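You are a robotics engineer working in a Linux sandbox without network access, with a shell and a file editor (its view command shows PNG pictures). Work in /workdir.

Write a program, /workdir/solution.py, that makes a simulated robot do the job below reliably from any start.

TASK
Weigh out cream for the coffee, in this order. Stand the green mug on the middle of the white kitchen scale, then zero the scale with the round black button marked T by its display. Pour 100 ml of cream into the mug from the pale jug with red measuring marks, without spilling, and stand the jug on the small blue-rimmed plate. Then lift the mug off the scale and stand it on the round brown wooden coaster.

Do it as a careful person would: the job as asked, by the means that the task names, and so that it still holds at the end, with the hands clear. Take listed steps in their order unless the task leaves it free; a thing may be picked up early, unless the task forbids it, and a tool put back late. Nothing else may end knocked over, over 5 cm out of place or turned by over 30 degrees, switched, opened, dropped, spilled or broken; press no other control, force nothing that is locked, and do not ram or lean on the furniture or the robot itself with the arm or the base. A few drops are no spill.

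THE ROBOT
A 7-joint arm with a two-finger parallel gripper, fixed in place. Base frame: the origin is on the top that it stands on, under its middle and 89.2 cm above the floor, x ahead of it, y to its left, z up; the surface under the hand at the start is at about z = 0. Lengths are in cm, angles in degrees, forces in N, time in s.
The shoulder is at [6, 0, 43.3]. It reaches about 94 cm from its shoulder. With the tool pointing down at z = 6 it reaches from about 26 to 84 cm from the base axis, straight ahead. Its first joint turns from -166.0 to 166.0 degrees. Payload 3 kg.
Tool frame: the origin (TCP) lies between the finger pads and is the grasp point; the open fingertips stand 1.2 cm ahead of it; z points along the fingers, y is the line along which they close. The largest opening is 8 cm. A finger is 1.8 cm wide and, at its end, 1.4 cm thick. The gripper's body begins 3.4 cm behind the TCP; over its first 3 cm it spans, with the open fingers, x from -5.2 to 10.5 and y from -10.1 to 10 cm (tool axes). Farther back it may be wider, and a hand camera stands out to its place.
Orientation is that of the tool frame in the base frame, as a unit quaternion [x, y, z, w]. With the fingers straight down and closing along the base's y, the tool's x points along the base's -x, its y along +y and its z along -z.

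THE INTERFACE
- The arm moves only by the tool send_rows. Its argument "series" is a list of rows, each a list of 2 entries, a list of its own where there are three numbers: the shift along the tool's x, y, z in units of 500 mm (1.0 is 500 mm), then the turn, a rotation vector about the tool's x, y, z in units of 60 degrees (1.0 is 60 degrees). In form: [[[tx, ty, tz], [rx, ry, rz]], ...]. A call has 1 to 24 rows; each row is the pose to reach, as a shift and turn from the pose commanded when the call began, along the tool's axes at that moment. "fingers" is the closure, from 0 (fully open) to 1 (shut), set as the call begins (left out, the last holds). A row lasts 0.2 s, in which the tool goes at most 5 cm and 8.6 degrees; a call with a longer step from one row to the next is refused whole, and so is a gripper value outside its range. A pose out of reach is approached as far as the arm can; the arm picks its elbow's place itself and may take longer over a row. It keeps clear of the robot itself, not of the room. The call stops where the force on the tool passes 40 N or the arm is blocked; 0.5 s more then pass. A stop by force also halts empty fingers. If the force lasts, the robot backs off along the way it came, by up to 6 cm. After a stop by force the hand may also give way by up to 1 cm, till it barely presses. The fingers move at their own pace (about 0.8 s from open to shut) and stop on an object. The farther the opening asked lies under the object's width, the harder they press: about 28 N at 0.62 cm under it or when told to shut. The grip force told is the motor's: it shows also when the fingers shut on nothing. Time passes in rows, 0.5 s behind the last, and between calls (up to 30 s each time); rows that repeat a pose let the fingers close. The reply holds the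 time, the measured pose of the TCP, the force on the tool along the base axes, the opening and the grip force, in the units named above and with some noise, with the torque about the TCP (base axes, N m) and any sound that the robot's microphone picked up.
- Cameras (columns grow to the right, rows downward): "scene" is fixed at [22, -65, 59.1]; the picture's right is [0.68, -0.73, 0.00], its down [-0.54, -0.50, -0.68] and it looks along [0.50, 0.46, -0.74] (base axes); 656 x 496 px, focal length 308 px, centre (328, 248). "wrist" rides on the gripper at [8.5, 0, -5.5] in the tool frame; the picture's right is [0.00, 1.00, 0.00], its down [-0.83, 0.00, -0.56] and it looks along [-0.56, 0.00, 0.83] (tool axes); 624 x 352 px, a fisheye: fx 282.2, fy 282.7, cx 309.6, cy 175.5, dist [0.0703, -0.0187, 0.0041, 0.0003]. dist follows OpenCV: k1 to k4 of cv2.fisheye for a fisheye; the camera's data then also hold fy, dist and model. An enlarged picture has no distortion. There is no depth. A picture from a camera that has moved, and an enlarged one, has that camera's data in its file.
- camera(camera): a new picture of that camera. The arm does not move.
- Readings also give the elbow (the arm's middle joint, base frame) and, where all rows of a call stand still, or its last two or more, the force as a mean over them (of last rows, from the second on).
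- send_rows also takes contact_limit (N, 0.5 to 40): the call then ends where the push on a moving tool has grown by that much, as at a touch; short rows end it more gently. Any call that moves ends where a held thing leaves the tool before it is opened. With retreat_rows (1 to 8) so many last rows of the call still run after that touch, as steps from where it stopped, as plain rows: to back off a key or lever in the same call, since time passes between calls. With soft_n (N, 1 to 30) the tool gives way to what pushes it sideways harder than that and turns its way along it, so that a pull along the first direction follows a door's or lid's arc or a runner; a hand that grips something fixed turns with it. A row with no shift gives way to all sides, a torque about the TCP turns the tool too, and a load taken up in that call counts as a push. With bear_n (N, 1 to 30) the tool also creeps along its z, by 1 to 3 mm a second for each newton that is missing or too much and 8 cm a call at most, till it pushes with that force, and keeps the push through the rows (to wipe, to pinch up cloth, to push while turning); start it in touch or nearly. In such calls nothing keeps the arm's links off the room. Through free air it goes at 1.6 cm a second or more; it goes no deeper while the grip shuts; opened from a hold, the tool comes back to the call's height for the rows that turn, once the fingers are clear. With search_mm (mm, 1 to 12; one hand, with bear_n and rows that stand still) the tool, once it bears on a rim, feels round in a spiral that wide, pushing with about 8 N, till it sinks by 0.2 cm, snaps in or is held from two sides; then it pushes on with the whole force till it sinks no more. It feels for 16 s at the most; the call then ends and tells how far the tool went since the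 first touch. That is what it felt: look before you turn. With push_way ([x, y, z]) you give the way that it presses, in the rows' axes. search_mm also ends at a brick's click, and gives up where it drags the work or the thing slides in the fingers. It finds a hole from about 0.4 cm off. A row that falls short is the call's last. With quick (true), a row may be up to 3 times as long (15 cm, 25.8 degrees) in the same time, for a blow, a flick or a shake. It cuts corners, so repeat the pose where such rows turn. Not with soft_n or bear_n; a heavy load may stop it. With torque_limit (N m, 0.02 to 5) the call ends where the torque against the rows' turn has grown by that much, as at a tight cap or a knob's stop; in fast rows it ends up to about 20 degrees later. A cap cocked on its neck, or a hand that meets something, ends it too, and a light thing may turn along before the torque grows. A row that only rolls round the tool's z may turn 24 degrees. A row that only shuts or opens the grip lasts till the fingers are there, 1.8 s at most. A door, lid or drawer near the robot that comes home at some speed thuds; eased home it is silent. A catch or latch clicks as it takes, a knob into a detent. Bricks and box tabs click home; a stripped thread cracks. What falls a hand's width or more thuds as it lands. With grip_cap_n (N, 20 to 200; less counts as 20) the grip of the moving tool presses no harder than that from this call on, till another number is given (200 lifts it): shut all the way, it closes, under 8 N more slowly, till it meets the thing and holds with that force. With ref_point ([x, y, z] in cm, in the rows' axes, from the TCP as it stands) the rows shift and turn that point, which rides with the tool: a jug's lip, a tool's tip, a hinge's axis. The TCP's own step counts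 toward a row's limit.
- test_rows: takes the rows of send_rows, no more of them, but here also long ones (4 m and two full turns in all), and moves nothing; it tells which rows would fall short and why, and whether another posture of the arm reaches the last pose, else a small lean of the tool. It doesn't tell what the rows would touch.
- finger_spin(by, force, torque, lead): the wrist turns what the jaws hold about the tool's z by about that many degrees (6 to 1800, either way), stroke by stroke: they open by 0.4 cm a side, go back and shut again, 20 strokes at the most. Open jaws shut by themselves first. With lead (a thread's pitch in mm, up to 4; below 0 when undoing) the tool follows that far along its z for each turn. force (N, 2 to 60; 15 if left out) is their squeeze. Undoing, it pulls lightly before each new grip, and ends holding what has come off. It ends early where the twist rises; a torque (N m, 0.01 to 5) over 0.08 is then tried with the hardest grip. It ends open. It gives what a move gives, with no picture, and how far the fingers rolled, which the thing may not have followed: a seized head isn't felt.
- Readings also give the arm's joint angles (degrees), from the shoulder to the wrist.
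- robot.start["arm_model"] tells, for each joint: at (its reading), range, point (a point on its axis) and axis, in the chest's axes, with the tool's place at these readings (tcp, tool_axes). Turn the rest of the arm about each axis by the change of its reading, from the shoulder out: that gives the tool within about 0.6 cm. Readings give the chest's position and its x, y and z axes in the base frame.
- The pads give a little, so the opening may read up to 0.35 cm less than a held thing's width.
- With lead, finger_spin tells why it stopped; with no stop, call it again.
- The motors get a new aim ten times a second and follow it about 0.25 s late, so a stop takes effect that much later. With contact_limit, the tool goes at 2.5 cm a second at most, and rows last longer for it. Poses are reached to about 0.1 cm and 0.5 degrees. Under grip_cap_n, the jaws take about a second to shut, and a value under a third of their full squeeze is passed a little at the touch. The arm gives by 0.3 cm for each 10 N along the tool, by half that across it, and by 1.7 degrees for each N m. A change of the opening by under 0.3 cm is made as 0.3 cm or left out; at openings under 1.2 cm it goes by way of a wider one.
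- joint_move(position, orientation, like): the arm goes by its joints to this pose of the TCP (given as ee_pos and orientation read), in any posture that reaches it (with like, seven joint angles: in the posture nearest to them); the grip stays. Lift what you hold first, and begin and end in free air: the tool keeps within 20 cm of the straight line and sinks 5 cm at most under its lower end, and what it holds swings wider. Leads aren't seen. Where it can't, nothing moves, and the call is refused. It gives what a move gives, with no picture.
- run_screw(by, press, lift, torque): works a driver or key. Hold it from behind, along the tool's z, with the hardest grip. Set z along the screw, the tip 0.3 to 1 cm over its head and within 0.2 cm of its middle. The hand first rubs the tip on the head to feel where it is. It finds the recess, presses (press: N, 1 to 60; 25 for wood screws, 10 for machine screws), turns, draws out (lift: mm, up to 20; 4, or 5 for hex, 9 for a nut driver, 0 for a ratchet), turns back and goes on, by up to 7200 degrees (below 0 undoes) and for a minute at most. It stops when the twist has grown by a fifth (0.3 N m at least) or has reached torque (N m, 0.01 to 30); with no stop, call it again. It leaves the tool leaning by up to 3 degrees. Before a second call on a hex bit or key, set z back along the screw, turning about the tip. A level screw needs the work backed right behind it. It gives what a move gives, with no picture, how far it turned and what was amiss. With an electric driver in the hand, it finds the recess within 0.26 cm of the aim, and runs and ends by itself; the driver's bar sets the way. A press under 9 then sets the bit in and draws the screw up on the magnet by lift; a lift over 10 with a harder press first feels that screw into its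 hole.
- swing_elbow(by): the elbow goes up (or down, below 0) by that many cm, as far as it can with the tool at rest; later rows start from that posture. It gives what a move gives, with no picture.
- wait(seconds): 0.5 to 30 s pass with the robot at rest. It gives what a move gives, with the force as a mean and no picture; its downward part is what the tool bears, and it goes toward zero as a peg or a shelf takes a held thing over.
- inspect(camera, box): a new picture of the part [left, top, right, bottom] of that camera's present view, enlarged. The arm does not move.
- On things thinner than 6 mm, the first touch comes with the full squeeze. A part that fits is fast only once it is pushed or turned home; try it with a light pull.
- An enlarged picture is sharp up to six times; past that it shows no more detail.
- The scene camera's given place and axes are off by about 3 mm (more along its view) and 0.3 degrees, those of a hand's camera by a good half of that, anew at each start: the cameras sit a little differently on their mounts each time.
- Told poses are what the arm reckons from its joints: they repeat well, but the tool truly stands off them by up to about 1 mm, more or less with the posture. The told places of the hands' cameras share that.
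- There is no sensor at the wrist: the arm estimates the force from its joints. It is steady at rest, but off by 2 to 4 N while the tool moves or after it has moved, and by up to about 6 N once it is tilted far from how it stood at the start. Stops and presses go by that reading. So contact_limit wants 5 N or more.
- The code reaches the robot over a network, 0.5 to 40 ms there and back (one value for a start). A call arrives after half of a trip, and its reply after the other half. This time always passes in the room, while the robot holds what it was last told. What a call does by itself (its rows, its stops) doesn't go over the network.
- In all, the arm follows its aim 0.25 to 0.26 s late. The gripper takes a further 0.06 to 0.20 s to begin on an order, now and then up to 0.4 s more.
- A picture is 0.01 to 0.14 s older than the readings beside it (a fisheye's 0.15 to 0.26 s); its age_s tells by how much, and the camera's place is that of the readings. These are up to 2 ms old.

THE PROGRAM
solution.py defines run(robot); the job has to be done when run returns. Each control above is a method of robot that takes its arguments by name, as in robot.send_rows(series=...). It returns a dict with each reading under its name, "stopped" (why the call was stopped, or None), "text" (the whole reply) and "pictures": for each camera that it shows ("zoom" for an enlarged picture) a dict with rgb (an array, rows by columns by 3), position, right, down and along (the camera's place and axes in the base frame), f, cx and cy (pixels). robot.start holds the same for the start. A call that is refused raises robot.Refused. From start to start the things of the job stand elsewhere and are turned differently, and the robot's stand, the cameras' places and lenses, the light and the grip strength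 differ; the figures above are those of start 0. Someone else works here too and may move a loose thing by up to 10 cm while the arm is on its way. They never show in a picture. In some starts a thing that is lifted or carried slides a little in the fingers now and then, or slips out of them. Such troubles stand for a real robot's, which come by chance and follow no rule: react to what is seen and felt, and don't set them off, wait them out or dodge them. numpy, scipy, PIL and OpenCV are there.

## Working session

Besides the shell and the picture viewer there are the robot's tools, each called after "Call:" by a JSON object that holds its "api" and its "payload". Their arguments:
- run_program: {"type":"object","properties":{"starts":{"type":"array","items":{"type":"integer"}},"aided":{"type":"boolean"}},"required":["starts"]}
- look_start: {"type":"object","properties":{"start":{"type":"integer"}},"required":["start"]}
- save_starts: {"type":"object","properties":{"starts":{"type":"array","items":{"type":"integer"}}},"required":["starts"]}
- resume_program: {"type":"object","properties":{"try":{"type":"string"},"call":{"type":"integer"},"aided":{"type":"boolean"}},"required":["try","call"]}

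Start 0 reads:
time_s: 0.0
ee_pos: [35.17, -33.45, 36.61]
orientation: [0.0, 1.0, 0.0, 0.0]
ft_force: [0.0, 0.0, 0.0]
moment: [0.0, 0.0, 0.0]
finger_gap: 8.0
finger_force: 0.0
joint angles: [-47.3, -12.9, -1.6, 143.4, -0.5, 49.5, -48.6]
elbow: [6.5, -0.92, 75.91]
chest position: [0.01, -0.01, 43.3]
chest axes: [[1.0, 0.0004, 0.0], [-0.0004, 1.0, 0.0], [0.0, 0.0, 1.0]]
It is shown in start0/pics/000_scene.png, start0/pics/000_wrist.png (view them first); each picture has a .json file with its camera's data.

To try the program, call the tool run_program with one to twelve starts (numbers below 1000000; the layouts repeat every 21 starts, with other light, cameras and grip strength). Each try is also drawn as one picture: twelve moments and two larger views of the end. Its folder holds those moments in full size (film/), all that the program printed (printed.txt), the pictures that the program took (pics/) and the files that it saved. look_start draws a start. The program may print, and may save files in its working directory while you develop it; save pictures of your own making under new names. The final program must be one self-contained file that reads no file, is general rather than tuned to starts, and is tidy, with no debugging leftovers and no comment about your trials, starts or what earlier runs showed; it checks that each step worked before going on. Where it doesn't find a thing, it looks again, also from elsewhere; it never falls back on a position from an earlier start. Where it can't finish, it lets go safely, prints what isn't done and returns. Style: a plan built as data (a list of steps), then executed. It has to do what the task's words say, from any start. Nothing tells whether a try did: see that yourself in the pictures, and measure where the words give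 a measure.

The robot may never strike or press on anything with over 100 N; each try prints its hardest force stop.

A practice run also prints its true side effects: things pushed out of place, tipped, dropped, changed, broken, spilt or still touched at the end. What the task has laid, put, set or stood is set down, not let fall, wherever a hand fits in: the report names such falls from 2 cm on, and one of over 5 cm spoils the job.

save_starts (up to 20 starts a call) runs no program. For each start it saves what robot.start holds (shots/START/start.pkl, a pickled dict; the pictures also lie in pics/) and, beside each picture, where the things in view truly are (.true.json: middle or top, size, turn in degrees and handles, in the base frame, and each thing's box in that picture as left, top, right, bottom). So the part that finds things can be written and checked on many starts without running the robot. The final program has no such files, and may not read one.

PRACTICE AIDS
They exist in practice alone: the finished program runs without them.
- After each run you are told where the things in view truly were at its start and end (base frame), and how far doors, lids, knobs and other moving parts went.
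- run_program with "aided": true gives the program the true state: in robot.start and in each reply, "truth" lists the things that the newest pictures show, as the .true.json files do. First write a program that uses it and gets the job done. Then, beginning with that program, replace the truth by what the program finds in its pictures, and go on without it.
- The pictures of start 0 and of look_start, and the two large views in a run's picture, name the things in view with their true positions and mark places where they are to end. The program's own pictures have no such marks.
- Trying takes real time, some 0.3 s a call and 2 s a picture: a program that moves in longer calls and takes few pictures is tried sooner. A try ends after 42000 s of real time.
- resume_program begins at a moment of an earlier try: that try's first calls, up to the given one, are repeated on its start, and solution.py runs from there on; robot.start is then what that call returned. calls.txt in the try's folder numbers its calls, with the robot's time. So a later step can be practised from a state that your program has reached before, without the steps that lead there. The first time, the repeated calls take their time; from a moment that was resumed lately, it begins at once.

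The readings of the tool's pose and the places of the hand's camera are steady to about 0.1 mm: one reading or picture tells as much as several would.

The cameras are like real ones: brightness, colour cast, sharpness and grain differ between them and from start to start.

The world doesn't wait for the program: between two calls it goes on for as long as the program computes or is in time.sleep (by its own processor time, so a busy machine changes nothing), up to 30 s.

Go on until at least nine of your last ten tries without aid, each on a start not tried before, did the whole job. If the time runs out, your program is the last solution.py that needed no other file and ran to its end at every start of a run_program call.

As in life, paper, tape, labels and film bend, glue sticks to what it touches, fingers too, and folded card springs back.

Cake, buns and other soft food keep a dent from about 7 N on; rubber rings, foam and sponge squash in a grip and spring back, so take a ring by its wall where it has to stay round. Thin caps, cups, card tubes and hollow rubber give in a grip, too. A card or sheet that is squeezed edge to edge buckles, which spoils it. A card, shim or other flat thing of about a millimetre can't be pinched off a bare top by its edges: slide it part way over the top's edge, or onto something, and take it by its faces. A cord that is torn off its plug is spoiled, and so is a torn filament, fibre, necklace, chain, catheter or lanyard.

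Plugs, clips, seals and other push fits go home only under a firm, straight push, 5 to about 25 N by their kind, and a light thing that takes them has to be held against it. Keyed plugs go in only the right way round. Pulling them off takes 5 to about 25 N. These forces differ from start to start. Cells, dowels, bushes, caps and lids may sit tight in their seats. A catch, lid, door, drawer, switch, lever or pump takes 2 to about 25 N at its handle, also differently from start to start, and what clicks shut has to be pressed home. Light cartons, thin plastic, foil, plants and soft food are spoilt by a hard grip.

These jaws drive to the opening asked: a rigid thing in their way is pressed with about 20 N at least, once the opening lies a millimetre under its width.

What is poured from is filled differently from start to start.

```bash
cd /workdir; ls -laR . | head -50; cat start0/pics/*.json; nproc; python3 --version
```

```text
.:
total 16
drwxr-xr-x  4 agent agent 4096 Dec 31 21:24 .
drwxr-xr-x 22 root  root  4096 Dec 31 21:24 ..
drwxr-xr-x  2 agent agent 4096 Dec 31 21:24 pics
drwxr-xr-x  3 agent agent 4096 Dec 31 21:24 start0

./pics:
total 8
drwxr-xr-x 2 agent agent 4096 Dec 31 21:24 .
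drwxr-xr-x 4 agent agent 4096 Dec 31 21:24 ..

./start0:
total 12
drwxr-xr-x 3 agent agent 4096 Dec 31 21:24 .
drwxr-xr-x 4 agent agent 4096 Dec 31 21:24 ..
drwxr-xr-x 2 agent agent 4096 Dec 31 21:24 pics

./start0/pics:
total 856
drwxr-xr-x 2 agent agent   4096 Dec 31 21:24 .
drwxr-xr-x 3 agent agent   4096 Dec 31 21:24 ..
-rw-r--r-- 1 agent agent    193 Jan  1  1970 000_scene.json
-rw-r--r-- 1 agent agent 527447 Jan  1  1970 000_scene.png
-rw-r--r-- 1 agent agent    268 Jan  1  1970 000_wrist.json
-rw-r--r-- 1 agent agent 331443 Jan  1  1970 000_wrist.png
{"position": [22.0, -65.0, 59.1], "right": [0.6832, -0.7303, 0.0], "down": [-0.5368, -0.5022, -0.6779], "along": [0.4951, 0.4631, -0.7351], "f": 308.0, "cx": 328.0, "cy": 248.0, "age_s": 0.034}{"position": [26.65, -33.48, 42.12], "right": [-0.0005, 1.0, -0.0004], "down": [0.8261, 0.0007, 0.5636], "along": [0.5636, -0.0, -0.8261], "f": 282.2, "cx": 309.6, "cy": 175.5, "fy": 282.7, "dist": [0.0703, -0.0187, 0.0041, 0.0003], "model": "fisheye", "age_s": 0.186}2
Python 3.13.15
```

View /workdir/start0/pics/000_scene.png

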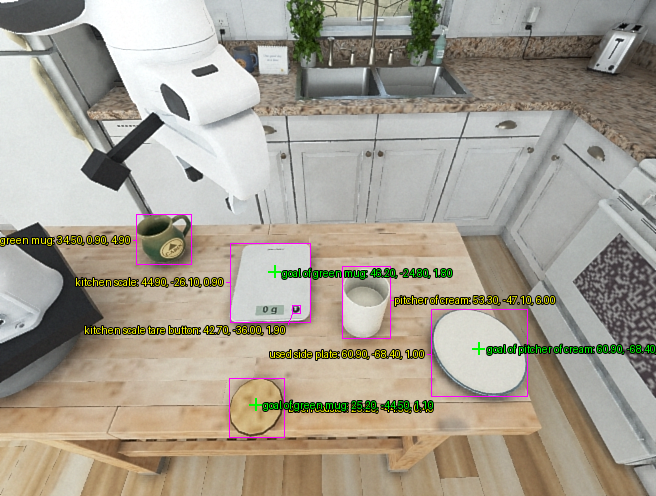

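View /workdir/start0/pics/000_wrist.png

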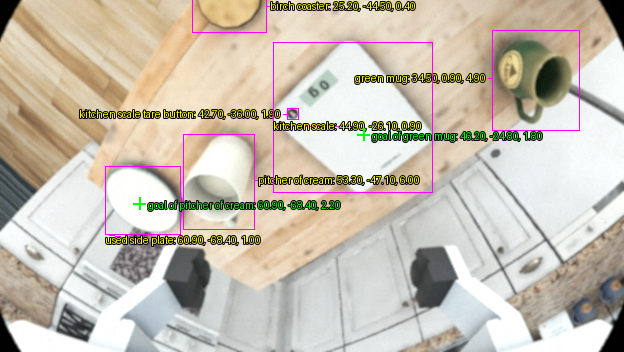

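Call:
{"api": "save_starts", "payload": {"starts": [0,1,2,3,4,5,6,7,8,9,10,11,12,13,14,15,16,17,18,19]}}

```text
shots/0: start.pkl, pics/000_scene.true.json, pics/000_wrist.true.json
shots/1: start.pkl, pics/000_scene.true.json, pics/000_wrist.true.json
shots/2: start.pkl, pics/000_scene.true.json, pics/000_wrist.true.json
start 3: the simulator could not run this start; take another
shots/4: start.pkl, pics/000_scene.true.json, pics/000_wrist.true.json
shots/5: start.pkl, pics/000_scene.true.json, pics/000_wrist.true.json
shots/6: start.pkl, pics/000_scene.true.json, pics/000_wrist.true.json
shots/7: start.pkl, pics/000_scene.true.json, pics/000_wrist.true.json
shots/8: start.pkl, pics/000_scene.true.json, pics/000_wrist.true.json
shots/9: start.pkl, pics/000_scene.true.json, pics/000_wrist.true.json
shots/10: start.pkl, pics/000_scene.true.json, pics/000_wrist.true.json
shots/11: start.pkl, pics/000_scene.true.json, pics/000_wrist.true.json
shots/12: start.pkl, pics/000_scene.true.json, pics/000_wrist.true.json
shots/13: start.pkl, pics/000_scene.true.json, pics/000_wrist.true.json
shots/14: start.pkl, pics/000_scene.true.json, pics/000_wrist.true.json
shots/15: start.pkl, pics/000_scene.true.json, pics/000_wrist.true.json
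shots/16: start.pkl, pics/000_scene.true.json, pics/000_wrist.true.json
shots/17: start.pkl, pics/000_scene.true.json, pics/000_wrist.true.json
shots/18: start.pkl, pics/000_scene.true.json, pics/000_wrist.true.json
shots/19: start.pkl, pics/000_scene.true.json, pics/000_wrist.true.json
```

```bash
cd /workdir; ls -R shots/0; cat shots/0/pics/000_scene.true.json; echo; python3 -c "
import pickle
d=pickle.load(open('shots/0/start.pkl','rb'))
for k,v in d.items():
    if k=='pictures':
        for c,p in v.items(): print(c,{a:(b if a!='rgb' else b.shape) for a,b in p.items()})
    else: print(k,v)
"
```

```text
shots/0:
pics
start.pkl

shots/0/pics:
000_scene.json
000_scene.png
000_scene.true.json
000_wrist.json
000_wrist.png
000_wrist.true.json
{"time_s": 0.0, "things": [{"name": "green mug", "centre": [34.5, 0.9, 4.9], "size": [13.1, 9.1, 9.9], "yaw": 5.0, "tilt": 0, "foot_top_z": [0.0, 9.9], "handles": [[40.2, 1.4, 6.0]], "box": [136, 214, 191, 264]}, {"name": "kitchen scale pan", "top": [46.2, -24.8, 1.8], "size": [14.6, 14.0], "yaw": -45.0}, {"name": "kitchen scale tare button", "centre": [42.7, -36.0, 1.9], "handles": [[42.7, -36.0, 2.1]], "moves": "slides", "axis": [0.0, 0.0, -1.0], "now": -0.0, "shut_open": [0.0, 0.2], "box": [292, 305, 300, 313]}, {"name": "pitcher of cream", "centre": [53.3, -47.1, 6.0], "size": [13.2, 8.4, 12.0], "yaw": 9.0, "tilt": 0, "foot_top_z": [0.0, 12.0], "handles": [[59.0, -46.1, 6.0]], "box": [342, 266, 390, 338]}, {"name": "used side plate", "centre": [60.9, -68.4, 1.0], "size": [17.6, 17.6, 2.0], "yaw": -137.0, "tilt": 0, "foot_top_z": [0.0, 2.0], "box": [431, 309, 527, 396]}, {"name": "birch coaster", "centre": [25.2, -44.5, 0.4], "size": [9.2, 9.2, 0.8], "yaw": 52.0, "tilt": 0, "foot_top_z": [0.0, 0.8], "box": [229, 378, 284, 437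]}, {"name": "kitchen scale", "centre": [44.9, -26.1, 0.9], "size": [17.0, 22.0, 1.8], "yaw": -45.0, "tilt": 0, "foot_top_z": [0.0, 1.8], "box": [230, 243, 310, 322]}]}
stopped None
text time_s: 0.0
ee_pos: [35.17, -33.45, 36.61]
orientation: [0.0, 1.0, 0.0, 0.0]
ft_force: [0.0, 0.0, 0.0]
moment: [0.0, 0.0, 0.0]
finger_gap: 8.0
finger_force: 0.0
joint angles: [-47.3, -12.9, -1.6, 143.4, -0.5, 49.5, -48.6]
elbow: [6.5, -0.92, 75.91]
chest position: [0.01, -0.01, 43.3]
chest axes: [[1.0, 0.0004, 0.0], [-0.0004, 1.0, 0.0], [0.0, 0.0, 1.0]]
time_s 0.0
ee_pos [35.17, -33.45, 36.61]
orientation [0.0, 1.0, 0.0, 0.0]
ft_force [0.0, 0.0, 0.0]
moment [0.0, 0.0, 0.0]
finger_gap 8.0
finger_force 0.0
joint angles [-47.3, -12.9, -1.6, 143.4, -0.5, 49.5, -48.6]
elbow [6.5, -0.92, 75.91]
chest position [0.01, -0.01, 43.3]
chest axes [[1.0, 0.0004, 0.0], [-0.0004, 1.0, 0.0], [0.0, 0.0, 1.0]]
scene {'position': array([ 22. , -65. ,  59.1]), 'right': array([ 0.6832, -0.7303,  0.    ]), 'down': array([-0.5368, -0.5022, -0.6779]), 'along': array([ 0.4951,  0.4631, -0.7351]), 'f': 308.0, 'cx': 328.0, 'cy': 248.0, 'age_s': 0.034, 'rgb': (496, 656, 3)}
wrist {'position': array([ 26.65, -33.48,  42.12]), 'right': array([-5.e-04,  1.e+00, -4.e-04]), 'down': array([8.261e-01, 7.000e-04, 5.636e-01]), 'along': array([ 0.5636, -0.    , -0.8261]), 'f': 282.2, 'cx': 309.6, 'cy': 175.5, 'fy': 282.7, 'dist': array([ 0.0703, -0.0187,  0.0041,  0.0003]), 'model': 'fisheye', 'age_s': 0.186, 'rgb': (352, 624, 3)}
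arm_model {'at': [-47.29, -12.91, -1.64, 143.36, -0.49, 49.5, -48.57], 'range': [[-164.0, 164.0], [-99.0, 99.0], [-164.0, 164.0], [6.0, 174.0], [-164.0, 164.0], [-33.0, 179.0], [-209.0, 119.0]], 'point': [[6.0, 0.0, 0.0], [6.0, 0.0, 0.0], [1.21, 5.19, 30.8], [6.49, -0.88, 32.65], [29.32, -26.84, 14.01], [29.32, -26.84, 14.01], [35.14, -33.45, 3.31]], 'axis': [[0.0, 0.0, 1.0], [0.7347, 0.6783, 0.0], [-0.1515, 0.1641, 0.9747], [0.7533, 0.6576, 0.0064], [0.5035, -0.5705, -0.6489], [0.7497, 0.6618, -0.0001], [0.0004, -0.0006, -1.0]], 'slides': [False, False, False, False, False, False, False], 'tcp': [35.15, -33.46, -6.69], 'tool_axes': [[-1.0, -0.0001, -0.0004], [-0.0001, 1.0, -0.0006], [0.0004, -0.0006, -1.0]]}
```

Call:
{"api": "save_starts", "payload": {"starts": [20,21,22,23,24,25,26,27,28,29,30,31,32,33,34,35,36,37,38,39]}}

```text
shots/20: start.pkl, pics/000_scene.true.json, pics/000_wrist.true.json
shots/21: start.pkl, pics/000_scene.true.json, pics/000_wrist.true.json
shots/22: start.pkl, pics/000_scene.true.json, pics/000_wrist.true.json
shots/23: start.pkl, pics/000_scene.true.json, pics/000_wrist.true.json
start 24: the simulator could not run this start; take another
shots/25: start.pkl, pics/000_scene.true.json, pics/000_wrist.true.json
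shots/26: start.pkl, pics/000_scene.true.json, pics/000_wrist.true.json
shots/27: start.pkl, pics/000_scene.true.json, pics/000_wrist.true.json
shots/28: start.pkl, pics/000_scene.true.json, pics/000_wrist.true.json
shots/29: start.pkl, pics/000_scene.true.json, pics/000_wrist.true.json
shots/30: start.pkl, pics/000_scene.true.json, pics/000_wrist.true.json
shots/31: start.pkl, pics/000_scene.true.json, pics/000_wrist.true.json
shots/32: start.pkl, pics/000_scene.true.json, pics/000_wrist.true.json
shots/33: start.pkl, pics/000_scene.true.json, pics/000_wrist.true.json
shots/34: start.pkl, pics/000_scene.true.json, pics/000_wrist.true.json
shots/35: start.pkl, pics/000_scene.true.json, pics/000_wrist.true.json
shots/36: start.pkl, pics/000_scene.true.json, pics/000_wrist.true.json
shots/37: start.pkl, pics/000_scene.true.json, pics/000_wrist.true.json
shots/38: start.pkl, pics/000_scene.true.json, pics/000_wrist.true.json
shots/39: start.pkl, pics/000_scene.true.json, pics/000_wrist.true.json
```

```bash
cd /workdir; mkdir -p dev; cat > dev/ov.py <<'E'
import pickle,json,numpy as np,cv2,os
S=[s for s in range(0,21) if os.path.exists(f'shots/{s}/start.pkl')]
ims=[]
for s in S+[21,22,23,25]:
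    d=pickle.load(open(f'shots/{s}/start.pkl','rb'))
    t=json.load(open(f'shots/{s}/pics/000_scene.true.json'))
    sc=d['pictures']['scene']
    print(s,'ee',d['ee_pos'],d['orientation'],'cam',sc['position'],sc['along'],sc['f'],sc['rgb'].shape)
    for th in t['things']:
        print('    ',th['name'],th.get('centre',th.get('top')),th.get('size'),th.get('yaw'),th.get('handles',''))
    im=sc['rgb'].copy(); cv2.putText(im,str(s),(5,25),0,1,(255,0,0),2); ims.append(cv2.resize(im,(656,496)))
for k in range(0,len(ims),6):
    g=ims[k:k+6]
    while len(g)<6: g.append(g[0]*0)
    cv2.imwrite(f'dev/ov{k//6}.png',np.vstack([np.hstack(g[:3]),np.hstack(g[3:])])[...,::-1])
E
python3 dev/ov.py
```

```text
0 ee [35.17, -33.45, 36.61] [0.0, 1.0, 0.0, 0.0] cam [ 22.  -65.   59.1] [ 0.4951  0.4631 -0.7351] 308.0 (496, 656, 3)
     green mug [34.5, 0.9, 4.9] [13.1, 9.1, 9.9] 5.0 [[40.2, 1.4, 6.0]]
     kitchen scale pan [46.2, -24.8, 1.8] [14.6, 14.0] -45.0 
     kitchen scale tare button [42.7, -36.0, 1.9] None None [[42.7, -36.0, 2.1]]
     pitcher of cream [53.3, -47.1, 6.0] [13.2, 8.4, 12.0] 9.0 [[59.0, -46.1, 6.0]]
     used side plate [60.9, -68.4, 1.0] [17.6, 17.6, 2.0] -137.0 
     birch coaster [25.2, -44.5, 0.4] [9.2, 9.2, 0.8] 52.0 
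     kitchen scale [44.9, -26.1, 0.9] [17.0, 22.0, 1.8] -45.0 
1 ee [41.14, -25.77, 40.79] [0.0, 1.0, 0.0, 0.0] cam [ 22.  -65.   75.1] [ 0.3614  0.4906 -0.7929] 325.5 (496, 656, 3)
     green mug [30.5, 9.3, 4.9] [13.1, 9.1, 9.9] -96.0 [[29.9, 3.6, 6.0]]
     kitchen scale pan [42.4, -13.9, 1.8] [14.6, 14.0] -45.0 
     kitchen scale tare button [38.9, -25.2, 1.9] None None [[38.9, -25.2, 2.1]]
     pitcher of cream [50.8, -29.9, 6.0] [13.2, 8.4, 12.0] -97.0 [[50.1, -35.7, 6.0]]
     used side plate [55.4, -56.9, 1.0] [17.6, 17.6, 2.0] 88.0 
     birch coaster [15.1, -22.8, 0.4] [9.2, 9.2, 0.8] 22.0 
     kitchen scale [41.1, -15.2, 0.9] [17.0, 22.0, 1.8] -45.0 
2 ee [31.27, 43.97, 38.09] [0.001, 1.0, 0.0, -0.001] cam [ 22.   -65.    75.11] [-0.0063  0.837  -0.5471] 251.1 (496, 656, 3)
     green mug [26.1, 29.2, 4.9] [13.1, 9.1, 9.9] 148.0 [[21.2, 32.2, 6.0]]
     kitchen scale pan [56.0, 20.1, 1.8] [14.6, 14.0] 0.0 
     kitchen scale tare button [61.5, 9.7, 1.9] None None [[61.5, 9.7, 2.1]]
     pitcher of cream [75.9, 32.8, 6.0] [13.2, 8.4, 12.0] -97.0 [[75.2, 27.1, 6.0]]
     used side plate [88.7, 5.6, 1.0] [17.6, 17.6, 2.0] 90.0 
     birch coaster [21.2, 4.7, 0.4] [9.2, 9.2, 0.8] -30.0 
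4 ee [-16.69, 52.83, 33.49] [0.0, 1.0, 0.0, 0.0] cam [40.   50.   59.11] [-0.6054 -0.1895 -0.773 ] 234.9 (496, 656, 3)
     green mug [30.0, 71.7, 4.9] [13.1, 9.1, 9.9] 99.0 [[29.1, 77.3, 6.0]]
     kitchen scale pan [20.1, 52.3, 1.8] [14.6, 14.0] -90.0 
     kitchen scale tare button [9.7, 46.8, 1.9] None None [[9.7, 46.8, 2.1]]
     pitcher of cream [27.8, 19.9, 6.0] [13.2, 8.4, 12.0] 40.0 [[32.2, 23.7, 6.0]]
     used side plate [1.1, 28.7, 1.0] [17.6, 17.6, 2.0] 153.0 
     birch coaster [9.1, 84.0, 0.4] [9.2, 9.2, 0.8] 121.0 
5 ee [45.92, -9.79, 40.01] [0.0, 1.0, 0.0, 0.001] cam [ 22.  -50.   75.1] [ 0.2494  0.4744 -0.8443] 276.3 (496, 656, 3)
     green mug [47.4, -8.7, 4.9] [13.1, 9.1, 9.9] -179.0 [[41.6, -8.9, 6.0]]
     kitchen scale pan [52.3, -31.0, 1.8] [14.6, 14.0] -45.0 
     kitchen scale tare button [48.9, -42.2, 1.9] None None [[48.9, -42.2, 2.1]]
     pitcher of cream [70.8, -55.6, 6.0] [13.2, 8.4, 12.0] -4.0 [[76.6, -56.0, 6.0]]
     used side plate [44.6, -58.7, 1.0] [17.6, 17.6, 2.0] 42.0 
     birch coaster [28.8, -19.0, 0.4] [9.2, 9.2, 0.8] 50.0 
6 ee [-5.74, -54.08, 43.17] [0.001, 1.0, 0.0, 0.0] cam [ 40.  -50.   75.1] [-0.4659  0.2195 -0.8572] 257.5 (496, 656, 3)
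     green mug [34.0, -16.9, 4.9] [13.1, 9.1, 9.9] 116.0 [[31.5, -11.8, 6.0]]
     kitchen scale pan [20.1, -38.5, 1.8] [14.6, 14.0] -90.0 
     kitchen scale tare button [9.7, -44.0, 1.9] None None [[9.7, -44.0, 2.1]]
     pitcher of cream [23.1, -65.7, 6.0] [13.2, 8.4, 12.0] 114.0 [[20.7, -60.4, 6.0]]
     used side plate [4.8, -60.0, 1.0] [17.6, 17.6, 2.0] 12.0 
     birch coaster [10.0, -20.0, 0.4] [9.2, 9.2, 0.8] 74.0 
7 ee [47.6, 9.38, 41.91] [-0.001, 1.0, 0.0, 0.0] cam [ 22.  -65.   75.1] [ 0.4714  0.5716 -0.6716] 297.1 (496, 656, 3)
     green mug [23.5, 16.8, 4.9] [13.1, 9.1, 9.9] -157.0 [[18.3, 14.6, 6.0]]
     kitchen scale pan [52.8, 10.1, 1.8] [14.6, 14.0] 0.0 
     kitchen scale tare button [58.3, -0.3, 1.9] None None [[58.3, -0.3, 2.1]]
     pitcher of cream [74.3, 14.2, 6.0] [13.2, 8.4, 12.0] -156.0 [[69.0, 11.8, 6.0]]
     used side plate [83.5, -11.6, 1.0] [17.6, 17.6, 2.0] 8.0 
     birch coaster [32.4, -10.2, 0.4] [9.2, 9.2, 0.8] -139.0 
     kitchen scale [52.8, 8.3, 0.9] [17.0, 22.0, 1.8] 0.0 
8 ee [8.04, 37.36, 35.27] [0.0, 1.0, 0.0, 0.0] cam [40.  65.  75.1] [-0.1215 -0.3906 -0.9125] 287.2 (496, 656, 3)
     green mug [13.3, 31.6, 4.9] [13.1, 9.1, 9.9] 158.0 [[7.9, 33.7, 6.0]]
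     kitchen scale pan [38.2, 27.0, 1.8] [14.6, 14.0] 45.0 
     pitcher of cream [48.0, 54.5, 6.0] [13.2, 8.4, 12.0] 69.0 [[50.1, 59.9, 6.0]]
     used side plate [74.0, 43.6, 1.0] [17.6, 17.6, 2.0] 3.0 
     birch coaster [28.6, -0.6, 0.4] [9.2, 9.2, 0.8] -137.0 
9 ee [46.83, 8.46, 34.84] [0.0, 1.0, 0.0, 0.001] cam [ 5.  65.  59.1] [ 0.6667 -0.586  -0.4606] 255.0 (496, 656, 3)
     green mug [36.0, -5.9, 4.9] [13.1, 9.1, 9.9] -4.0 [[41.7, -6.3, 6.0]]
     kitchen scale pan [57.4, -29.0, 1.8] [14.6, 14.0] -45.0 
     kitchen scale tare button [54.0, -40.2, 1.9] None None [[54.0, -40.2, 2.1]]
     pitcher of cream [79.9, -35.1, 6.0] [13.2, 8.4, 12.0] -101.0 [[78.8, -40.8, 6.0]]
     used side plate [65.2, -58.2, 1.0] [17.6, 17.6, 2.0] 64.0 
     birch coaster [32.3, -34.6, 0.4] [9.2, 9.2, 0.8] 155.0 
10 ee [27.82, -44.35, 41.68] [-0.001, 1.0, 0.0, 0.0] cam [  5.  -50.   59.1] [ 0.5353  0.513  -0.671 ] 321.7 (496, 656, 3)
     green mug [32.5, -3.0, 4.9] [13.1, 9.1, 9.9] -83.0 [[33.2, -8.7, 6.0]]
     kitchen scale pan [46.3, -24.9, 1.8] [14.6, 14.0] -45.0 
     kitchen scale tare button [42.9, -36.2, 1.9] None None [[42.9, -36.2, 2.1]]
     pitcher of cream [76.8, -41.2, 6.0] [13.2, 8.4, 12.0] -139.0 [[72.4, -45.0, 6.0]]
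     used side plate [52.3, -54.5, 1.0] [17.6, 17.6, 2.0] 25.0 
     birch coaster [23.3, -17.0, 0.4] [9.2, 9.2, 0.8] 111.0 
11 ee [44.65, 22.38, 37.37] [-0.001, 1.0, -0.001, 0.0] cam [ 5.   50.   59.11] [ 0.739   0.1439 -0.6581] 219.8 (496, 656, 3)
     green mug [28.2, 26.8, 4.9] [13.1, 9.1, 9.9] 101.0 [[27.1, 32.4, 6.0]]
     kitchen scale pan [46.5, 39.5, 1.8] [14.6, 14.0] 45.0 
     kitchen scale tare button [57.7, 36.1, 1.9] None None [[57.7, 36.1, 2.1]]
     pitcher of cream [60.2, 64.2, 6.0] [13.2, 8.4, 12.0] -148.0 [[55.2, 61.2, 6.0]]
     used side plate [77.5, 33.8, 1.0] [17.6, 17.6, 2.0] -38.0 
     birch coaster [57.3, 15.8, 0.4] [9.2, 9.2, 0.8] -79.0 
     kitchen scale [47.7, 38.2, 0.9] [17.0, 22.0, 1.8] 45.0 
12 ee [41.51, 25.08, 41.33] [0.0, 1.0, 0.0, 0.0] cam [ 5.  50.  59.1] [ 0.3029 -0.7265 -0.6168] 246.0 (496, 656, 3)
     green mug [26.1, 30.6, 4.9] [13.1, 9.1, 9.9] 119.0 [[23.3, 35.5, 6.0]]
     kitchen scale pan [50.3, 20.1, 1.8] [14.6, 14.0] 0.0 
     kitchen scale tare button [55.8, 9.7, 1.9] None None [[55.8, 9.7, 2.1]]
     pitcher of cream [68.1, 32.0, 6.0] [13.2, 8.4, 12.0] -35.0 [[72.9, 28.7, 6.0]]
     used side plate [81.1, 4.3, 1.0] [17.6, 17.6, 2.0] -135.0 
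     birch coaster [23.1, 1.8, 0.4] [9.2, 9.2, 0.8] 135.0 
     kitchen scale [50.3, 18.3, 0.9] [17.0, 22.0, 1.8] 0.0 
13 ee [53.58, -7.59, 38.69] [0.0, 1.0, 0.0, 0.0] cam [22.  65.  75.1] [ 0.0214 -0.6338 -0.7732] 251.2 (496, 656, 3)
     green mug [23.7, 25.1, 4.9] [13.1, 9.1, 9.9] 64.0 [[26.2, 30.2, 6.0]]
     kitchen scale pan [46.1, 15.1, 1.8] [14.6, 14.0] 0.0 
     kitchen scale tare button [51.6, 4.7, 1.9] None None [[51.6, 4.7, 2.1]]
     pitcher of cream [74.0, 27.6, 6.0] [13.2, 8.4, 12.0] 179.0 [[68.2, 27.8, 6.0]]
     used side plate [68.7, 4.9, 1.0] [17.6, 17.6, 2.0] -93.0 
     birch coaster [22.0, 6.9, 0.4] [9.2, 9.2, 0.8] -92.0 
     kitchen scale [46.1, 13.3, 0.9] [17.0, 22.0, 1.8] 0.0 
14 ee [54.17, -3.56, 36.7] [0.0, 1.0, 0.0, 0.0] cam [ 22.  -65.   75.1] [ 0.39    0.657  -0.6452] 274.9 (496, 656, 3)
     green mug [26.3, 28.8, 4.9] [13.1, 9.1, 9.9] 119.0 [[23.5, 33.7, 6.0]]
     kitchen scale pan [49.8, 20.1, 1.8] [14.6, 14.0] 0.0 
     kitchen scale tare button [55.3, 9.7, 1.9] None None [[55.3, 9.7, 2.1]]
     pitcher of cream [70.1, 3.9, 6.0] [13.2, 8.4, 12.0] -171.0 [[64.4, 3.0, 6.0]]
     used side plate [93.0, 6.2, 1.0] [17.6, 17.6, 2.0] -10.0 
     birch coaster [25.9, 1.8, 0.4] [9.2, 9.2, 0.8] -156.0 
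     kitchen scale [49.8, 18.3, 0.9] [17.0, 22.0, 1.8] 0.0 
15 ee [46.45, -11.75, 43.31] [0.001, 1.0, 0.0, 0.0] cam [ 22.  -65.   75.1] [ 0.1595  0.697  -0.6991] 322.5 (496, 656, 3)
     green mug [18.6, 32.2, 4.9] [13.1, 9.1, 9.9] -172.0 [[13.0, 31.4, 6.0]]
     kitchen scale pan [39.7, 20.1, 1.8] [14.6, 14.0] 0.0 
     kitchen scale tare button [45.2, 9.7, 1.9] None None [[45.2, 9.7, 2.1]]
     pitcher of cream [58.9, 33.0, 6.0] [13.2, 8.4, 12.0] 27.0 [[64.1, 35.6, 6.0]]
     used side plate [76.7, -1.5, 1.0] [17.6, 17.6, 2.0] 49.0 
     birch coaster [22.0, 12.5, 0.4] [9.2, 9.2, 0.8] 76.0 
16 ee [45.91, -10.14, 40.82] [0.0, 1.0, 0.0, 0.0] cam [ 22.  -65.   75.1] [ 0.3955  0.4636 -0.7929] 262.1 (496, 656, 3)
     green mug [49.6, -49.6, 4.9] [13.1, 9.1, 9.9] -33.0 [[54.4, -52.7, 6.0]]
     kitchen scale pan [36.3, -36.5, 1.8] [14.6, 14.0] 135.0 
     kitchen scale tare button [39.8, -25.2, 1.9] None None [[39.8, -25.2, 2.1]]
     pitcher of cream [22.8, -22.0, 6.0] [13.2, 8.4, 12.0] 115.0 [[20.3, -16.7, 6.0]]
     used side plate [33.9, -3.4, 1.0] [17.6, 17.6, 2.0] -146.0 
     birch coaster [63.3, -60.2, 0.4] [9.2, 9.2, 0.8] 58.0 
17 ee [40.98, -37.35, 33.53] [0.0, 1.0, 0.0, 0.0] cam [ 22.  -65.   59.1] [ 0.5237  0.4555 -0.7199] 271.6 (496, 656, 3)
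     green mug [44.4, -8.0, 4.9] [13.1, 9.1, 9.9] 151.0 [[39.4, -5.2, 6.0]]
     kitchen scale pan [59.1, -30.7, 1.8] [14.6, 14.0] -45.0 
     kitchen scale tare button [55.7, -41.9, 1.9] None None [[55.7, -41.9, 2.1]]
     pitcher of cream [74.5, -39.5, 6.0] [13.2, 8.4, 12.0] -145.0 [[69.7, -42.8, 6.0]]
     used side plate [60.1, -62.3, 1.0] [17.6, 17.6, 2.0] -130.0 
     birch coaster [20.2, -24.2, 0.4] [9.2, 9.2, 0.8] -121.0 
     kitchen scale [57.9, -31.9, 0.9] [17.0, 22.0, 1.8] -45.0 
18 ee [49.53, 16.01, 37.77] [0.001, 1.0, 0.0, 0.0] cam [22.   50.   75.11] [ 0.3688 -0.4373 -0.8202] 310.2 (496, 656, 3)
     green mug [28.1, 31.7, 4.9] [13.1, 9.1, 9.9] -67.0 [[30.3, 26.5, 6.0]]
     kitchen scale pan [51.8, 20.1, 1.8] [14.6, 14.0] 0.0 
     kitchen scale tare button [57.3, 9.7, 1.9] None None [[57.3, 9.7, 2.1]]
     pitcher of cream [83.6, 29.0, 6.0] [13.2, 8.4, 12.0] -178.0 [[77.8, 28.8, 6.0]]
     used side plate [79.8, 9.8, 1.0] [17.6, 17.6, 2.0] -167.0 
     birch coaster [25.8, 14.8, 0.4] [9.2, 9.2, 0.8] 97.0 
     kitchen scale [51.8, 18.3, 0.9] [17.0, 22.0, 1.8] 0.0 
19 ee [51.71, 0.78, 43.72] [0.0, 1.0, 0.0, 0.0] cam [ 22.  -50.   59.2] [ 0.2565  0.7313 -0.6319] 259.2 (496, 656, 3)
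     green mug [21.4, 12.1, 4.9] [13.1, 9.1, 9.9] 89.0 [[21.6, 17.8, 6.0]]
     kitchen scale pan [40.7, 10.1, 1.8] [14.6, 14.0] 0.0 
     kitchen scale tare button [46.2, -0.3, 1.9] None None [[46.2, -0.3, 2.1]]
     pitcher of cream [69.1, 18.4, 6.0] [13.2, 8.4, 12.0] 18.0 [[74.6, 20.2, 6.0]]
     used side plate [81.6, -11.3, 1.0] [17.6, 17.6, 2.0] -7.0 
     birch coaster [13.5, -16.4, 0.4] [9.2, 9.2, 0.8] -157.0 
     kitchen scale [40.7, 8.3, 0.9] [17.0, 22.0, 1.8] 0.0 
20 ee [22.17, 30.14, 38.99] [0.001, 1.0, -0.001, -0.001] cam [40.   50.   59.11] [-0.1647 -0.5465 -0.8211] 240.3 (496, 656, 3)
     green mug [27.4, 19.1, 4.9] [13.1, 9.1, 9.9] 116.0 [[24.9, 24.2, 6.0]]
     kitchen scale pan [56.3, 15.1, 1.8] [14.6, 14.0] 0.0 
     pitcher of cream [86.9, 26.3, 6.0] [13.2, 8.4, 12.0] 163.0 [[81.4, 28.0, 6.0]]
     used side plate [81.0, 4.7, 1.0] [17.6, 17.6, 2.0] 140.0 
     birch coaster [53.5, -10.6, 0.4] [9.2, 9.2, 0.8] -62.0 
21 ee [35.92, -27.17, 33.69] [0.0, 1.0, 0.0, 0.0] cam [  5.   -65.    75.11] [ 0.4607  0.4795 -0.7469] 289.8 (496, 656, 3)
     green mug [34.5, 0.9, 4.9] [13.1, 9.1, 9.9] 5.0 [[40.2, 1.4, 6.0]]
     kitchen scale pan [46.2, -24.8, 1.8] [14.6, 14.0] -45.0 
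     kitchen scale tare button [42.7, -36.1, 1.9] None None [[42.7, -36.1, 2.1]]
     pitcher of cream [53.3, -47.1, 6.0] [13.2, 8.4, 12.0] 9.0 [[59.0, -46.2, 6.0]]
     used side plate [60.9, -68.4, 1.0] [17.6, 17.6, 2.0] -137.0 
     birch coaster [25.2, -44.5, 0.4] [9.2, 9.2, 0.8] 52.0 
     kitchen scale [44.9, -26.1, 0.9] [17.0, 22.0, 1.8] -45.0 
22 ee [32.0, -24.72, 37.86] [0.001, 1.0, -0.001, 0.002] cam [  5.  -50.   59.1] [ 0.6597  0.3247 -0.6778] 273.8 (496, 656, 3)
     green mug [30.5, 9.3, 4.9] [13.1, 9.1, 9.9] -96.0 [[29.9, 3.6, 6.0]]
     kitchen scale pan [42.4, -13.9, 1.8] [14.6, 14.0] -45.0 
     kitchen scale tare button [38.9, -25.2, 1.9] None None [[38.9, -25.2, 2.1]]
     pitcher of cream [50.8, -29.9, 6.0] [13.2, 8.4, 12.0] -97.0 [[50.1, -35.6, 6.0]]
     used side plate [55.4, -56.9, 1.0] [17.6, 17.6, 2.0] 88.0 
     birch coaster [15.1, -22.8, 0.4] [9.2, 9.2, 0.8] 22.0 
     kitchen scale [41.1, -15.2, 0.9] [17.0, 22.0, 1.8] -45.0 
23 ee [49.25, -15.34, 36.52] [0.001, 1.0, 0.0, -0.001] cam [22.  50.  59.1] [ 0.4268 -0.5277 -0.7345] 236.7 (496, 656, 3)
     green mug [26.1, 29.2, 4.9] [13.1, 9.1, 9.9] 148.0 [[21.2, 32.2, 6.0]]
     kitchen scale pan [56.0, 20.1, 1.8] [14.6, 14.0] 0.0 
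     kitchen scale tare button [61.5, 9.7, 1.9] None None [[61.5, 9.7, 2.1]]
     pitcher of cream [75.9, 32.8, 6.0] [13.2, 8.4, 12.0] -97.0 [[75.2, 27.1, 6.0]]
     used side plate [88.7, 5.6, 1.0] [17.6, 17.6, 2.0] 90.0 
     birch coaster [21.2, 4.7, 0.4] [9.2, 9.2, 0.8] -30.0 
25 ee [13.31, 52.64, 33.76] [0.0, 1.0, 0.0, -0.001] cam [40.  50.  59.1] [-0.525  -0.1216 -0.8424] 314.0 (496, 656, 3)
     green mug [30.0, 71.7, 4.9] [13.1, 9.1, 9.9] 99.0 [[29.1, 77.3, 6.0]]
     kitchen scale pan [20.1, 52.3, 1.8] [14.6, 14.0] -90.0 
     kitchen scale tare button [9.7, 46.8, 1.9] None None [[9.7, 46.8, 2.1]]
     pitcher of cream [27.8, 19.9, 6.0] [13.2, 8.4, 12.0] 40.0 [[32.2, 23.7, 6.0]]
     used side plate [1.1, 28.7, 1.0] [17.6, 17.6, 2.0] 153.0 
     birch coaster [9.1, 84.0, 0.4] [9.2, 9.2, 0.8] 121.0 
     kitchen scale [18.3, 52.3, 0.9] [17.0, 22.0, 1.8] -90.0 
```

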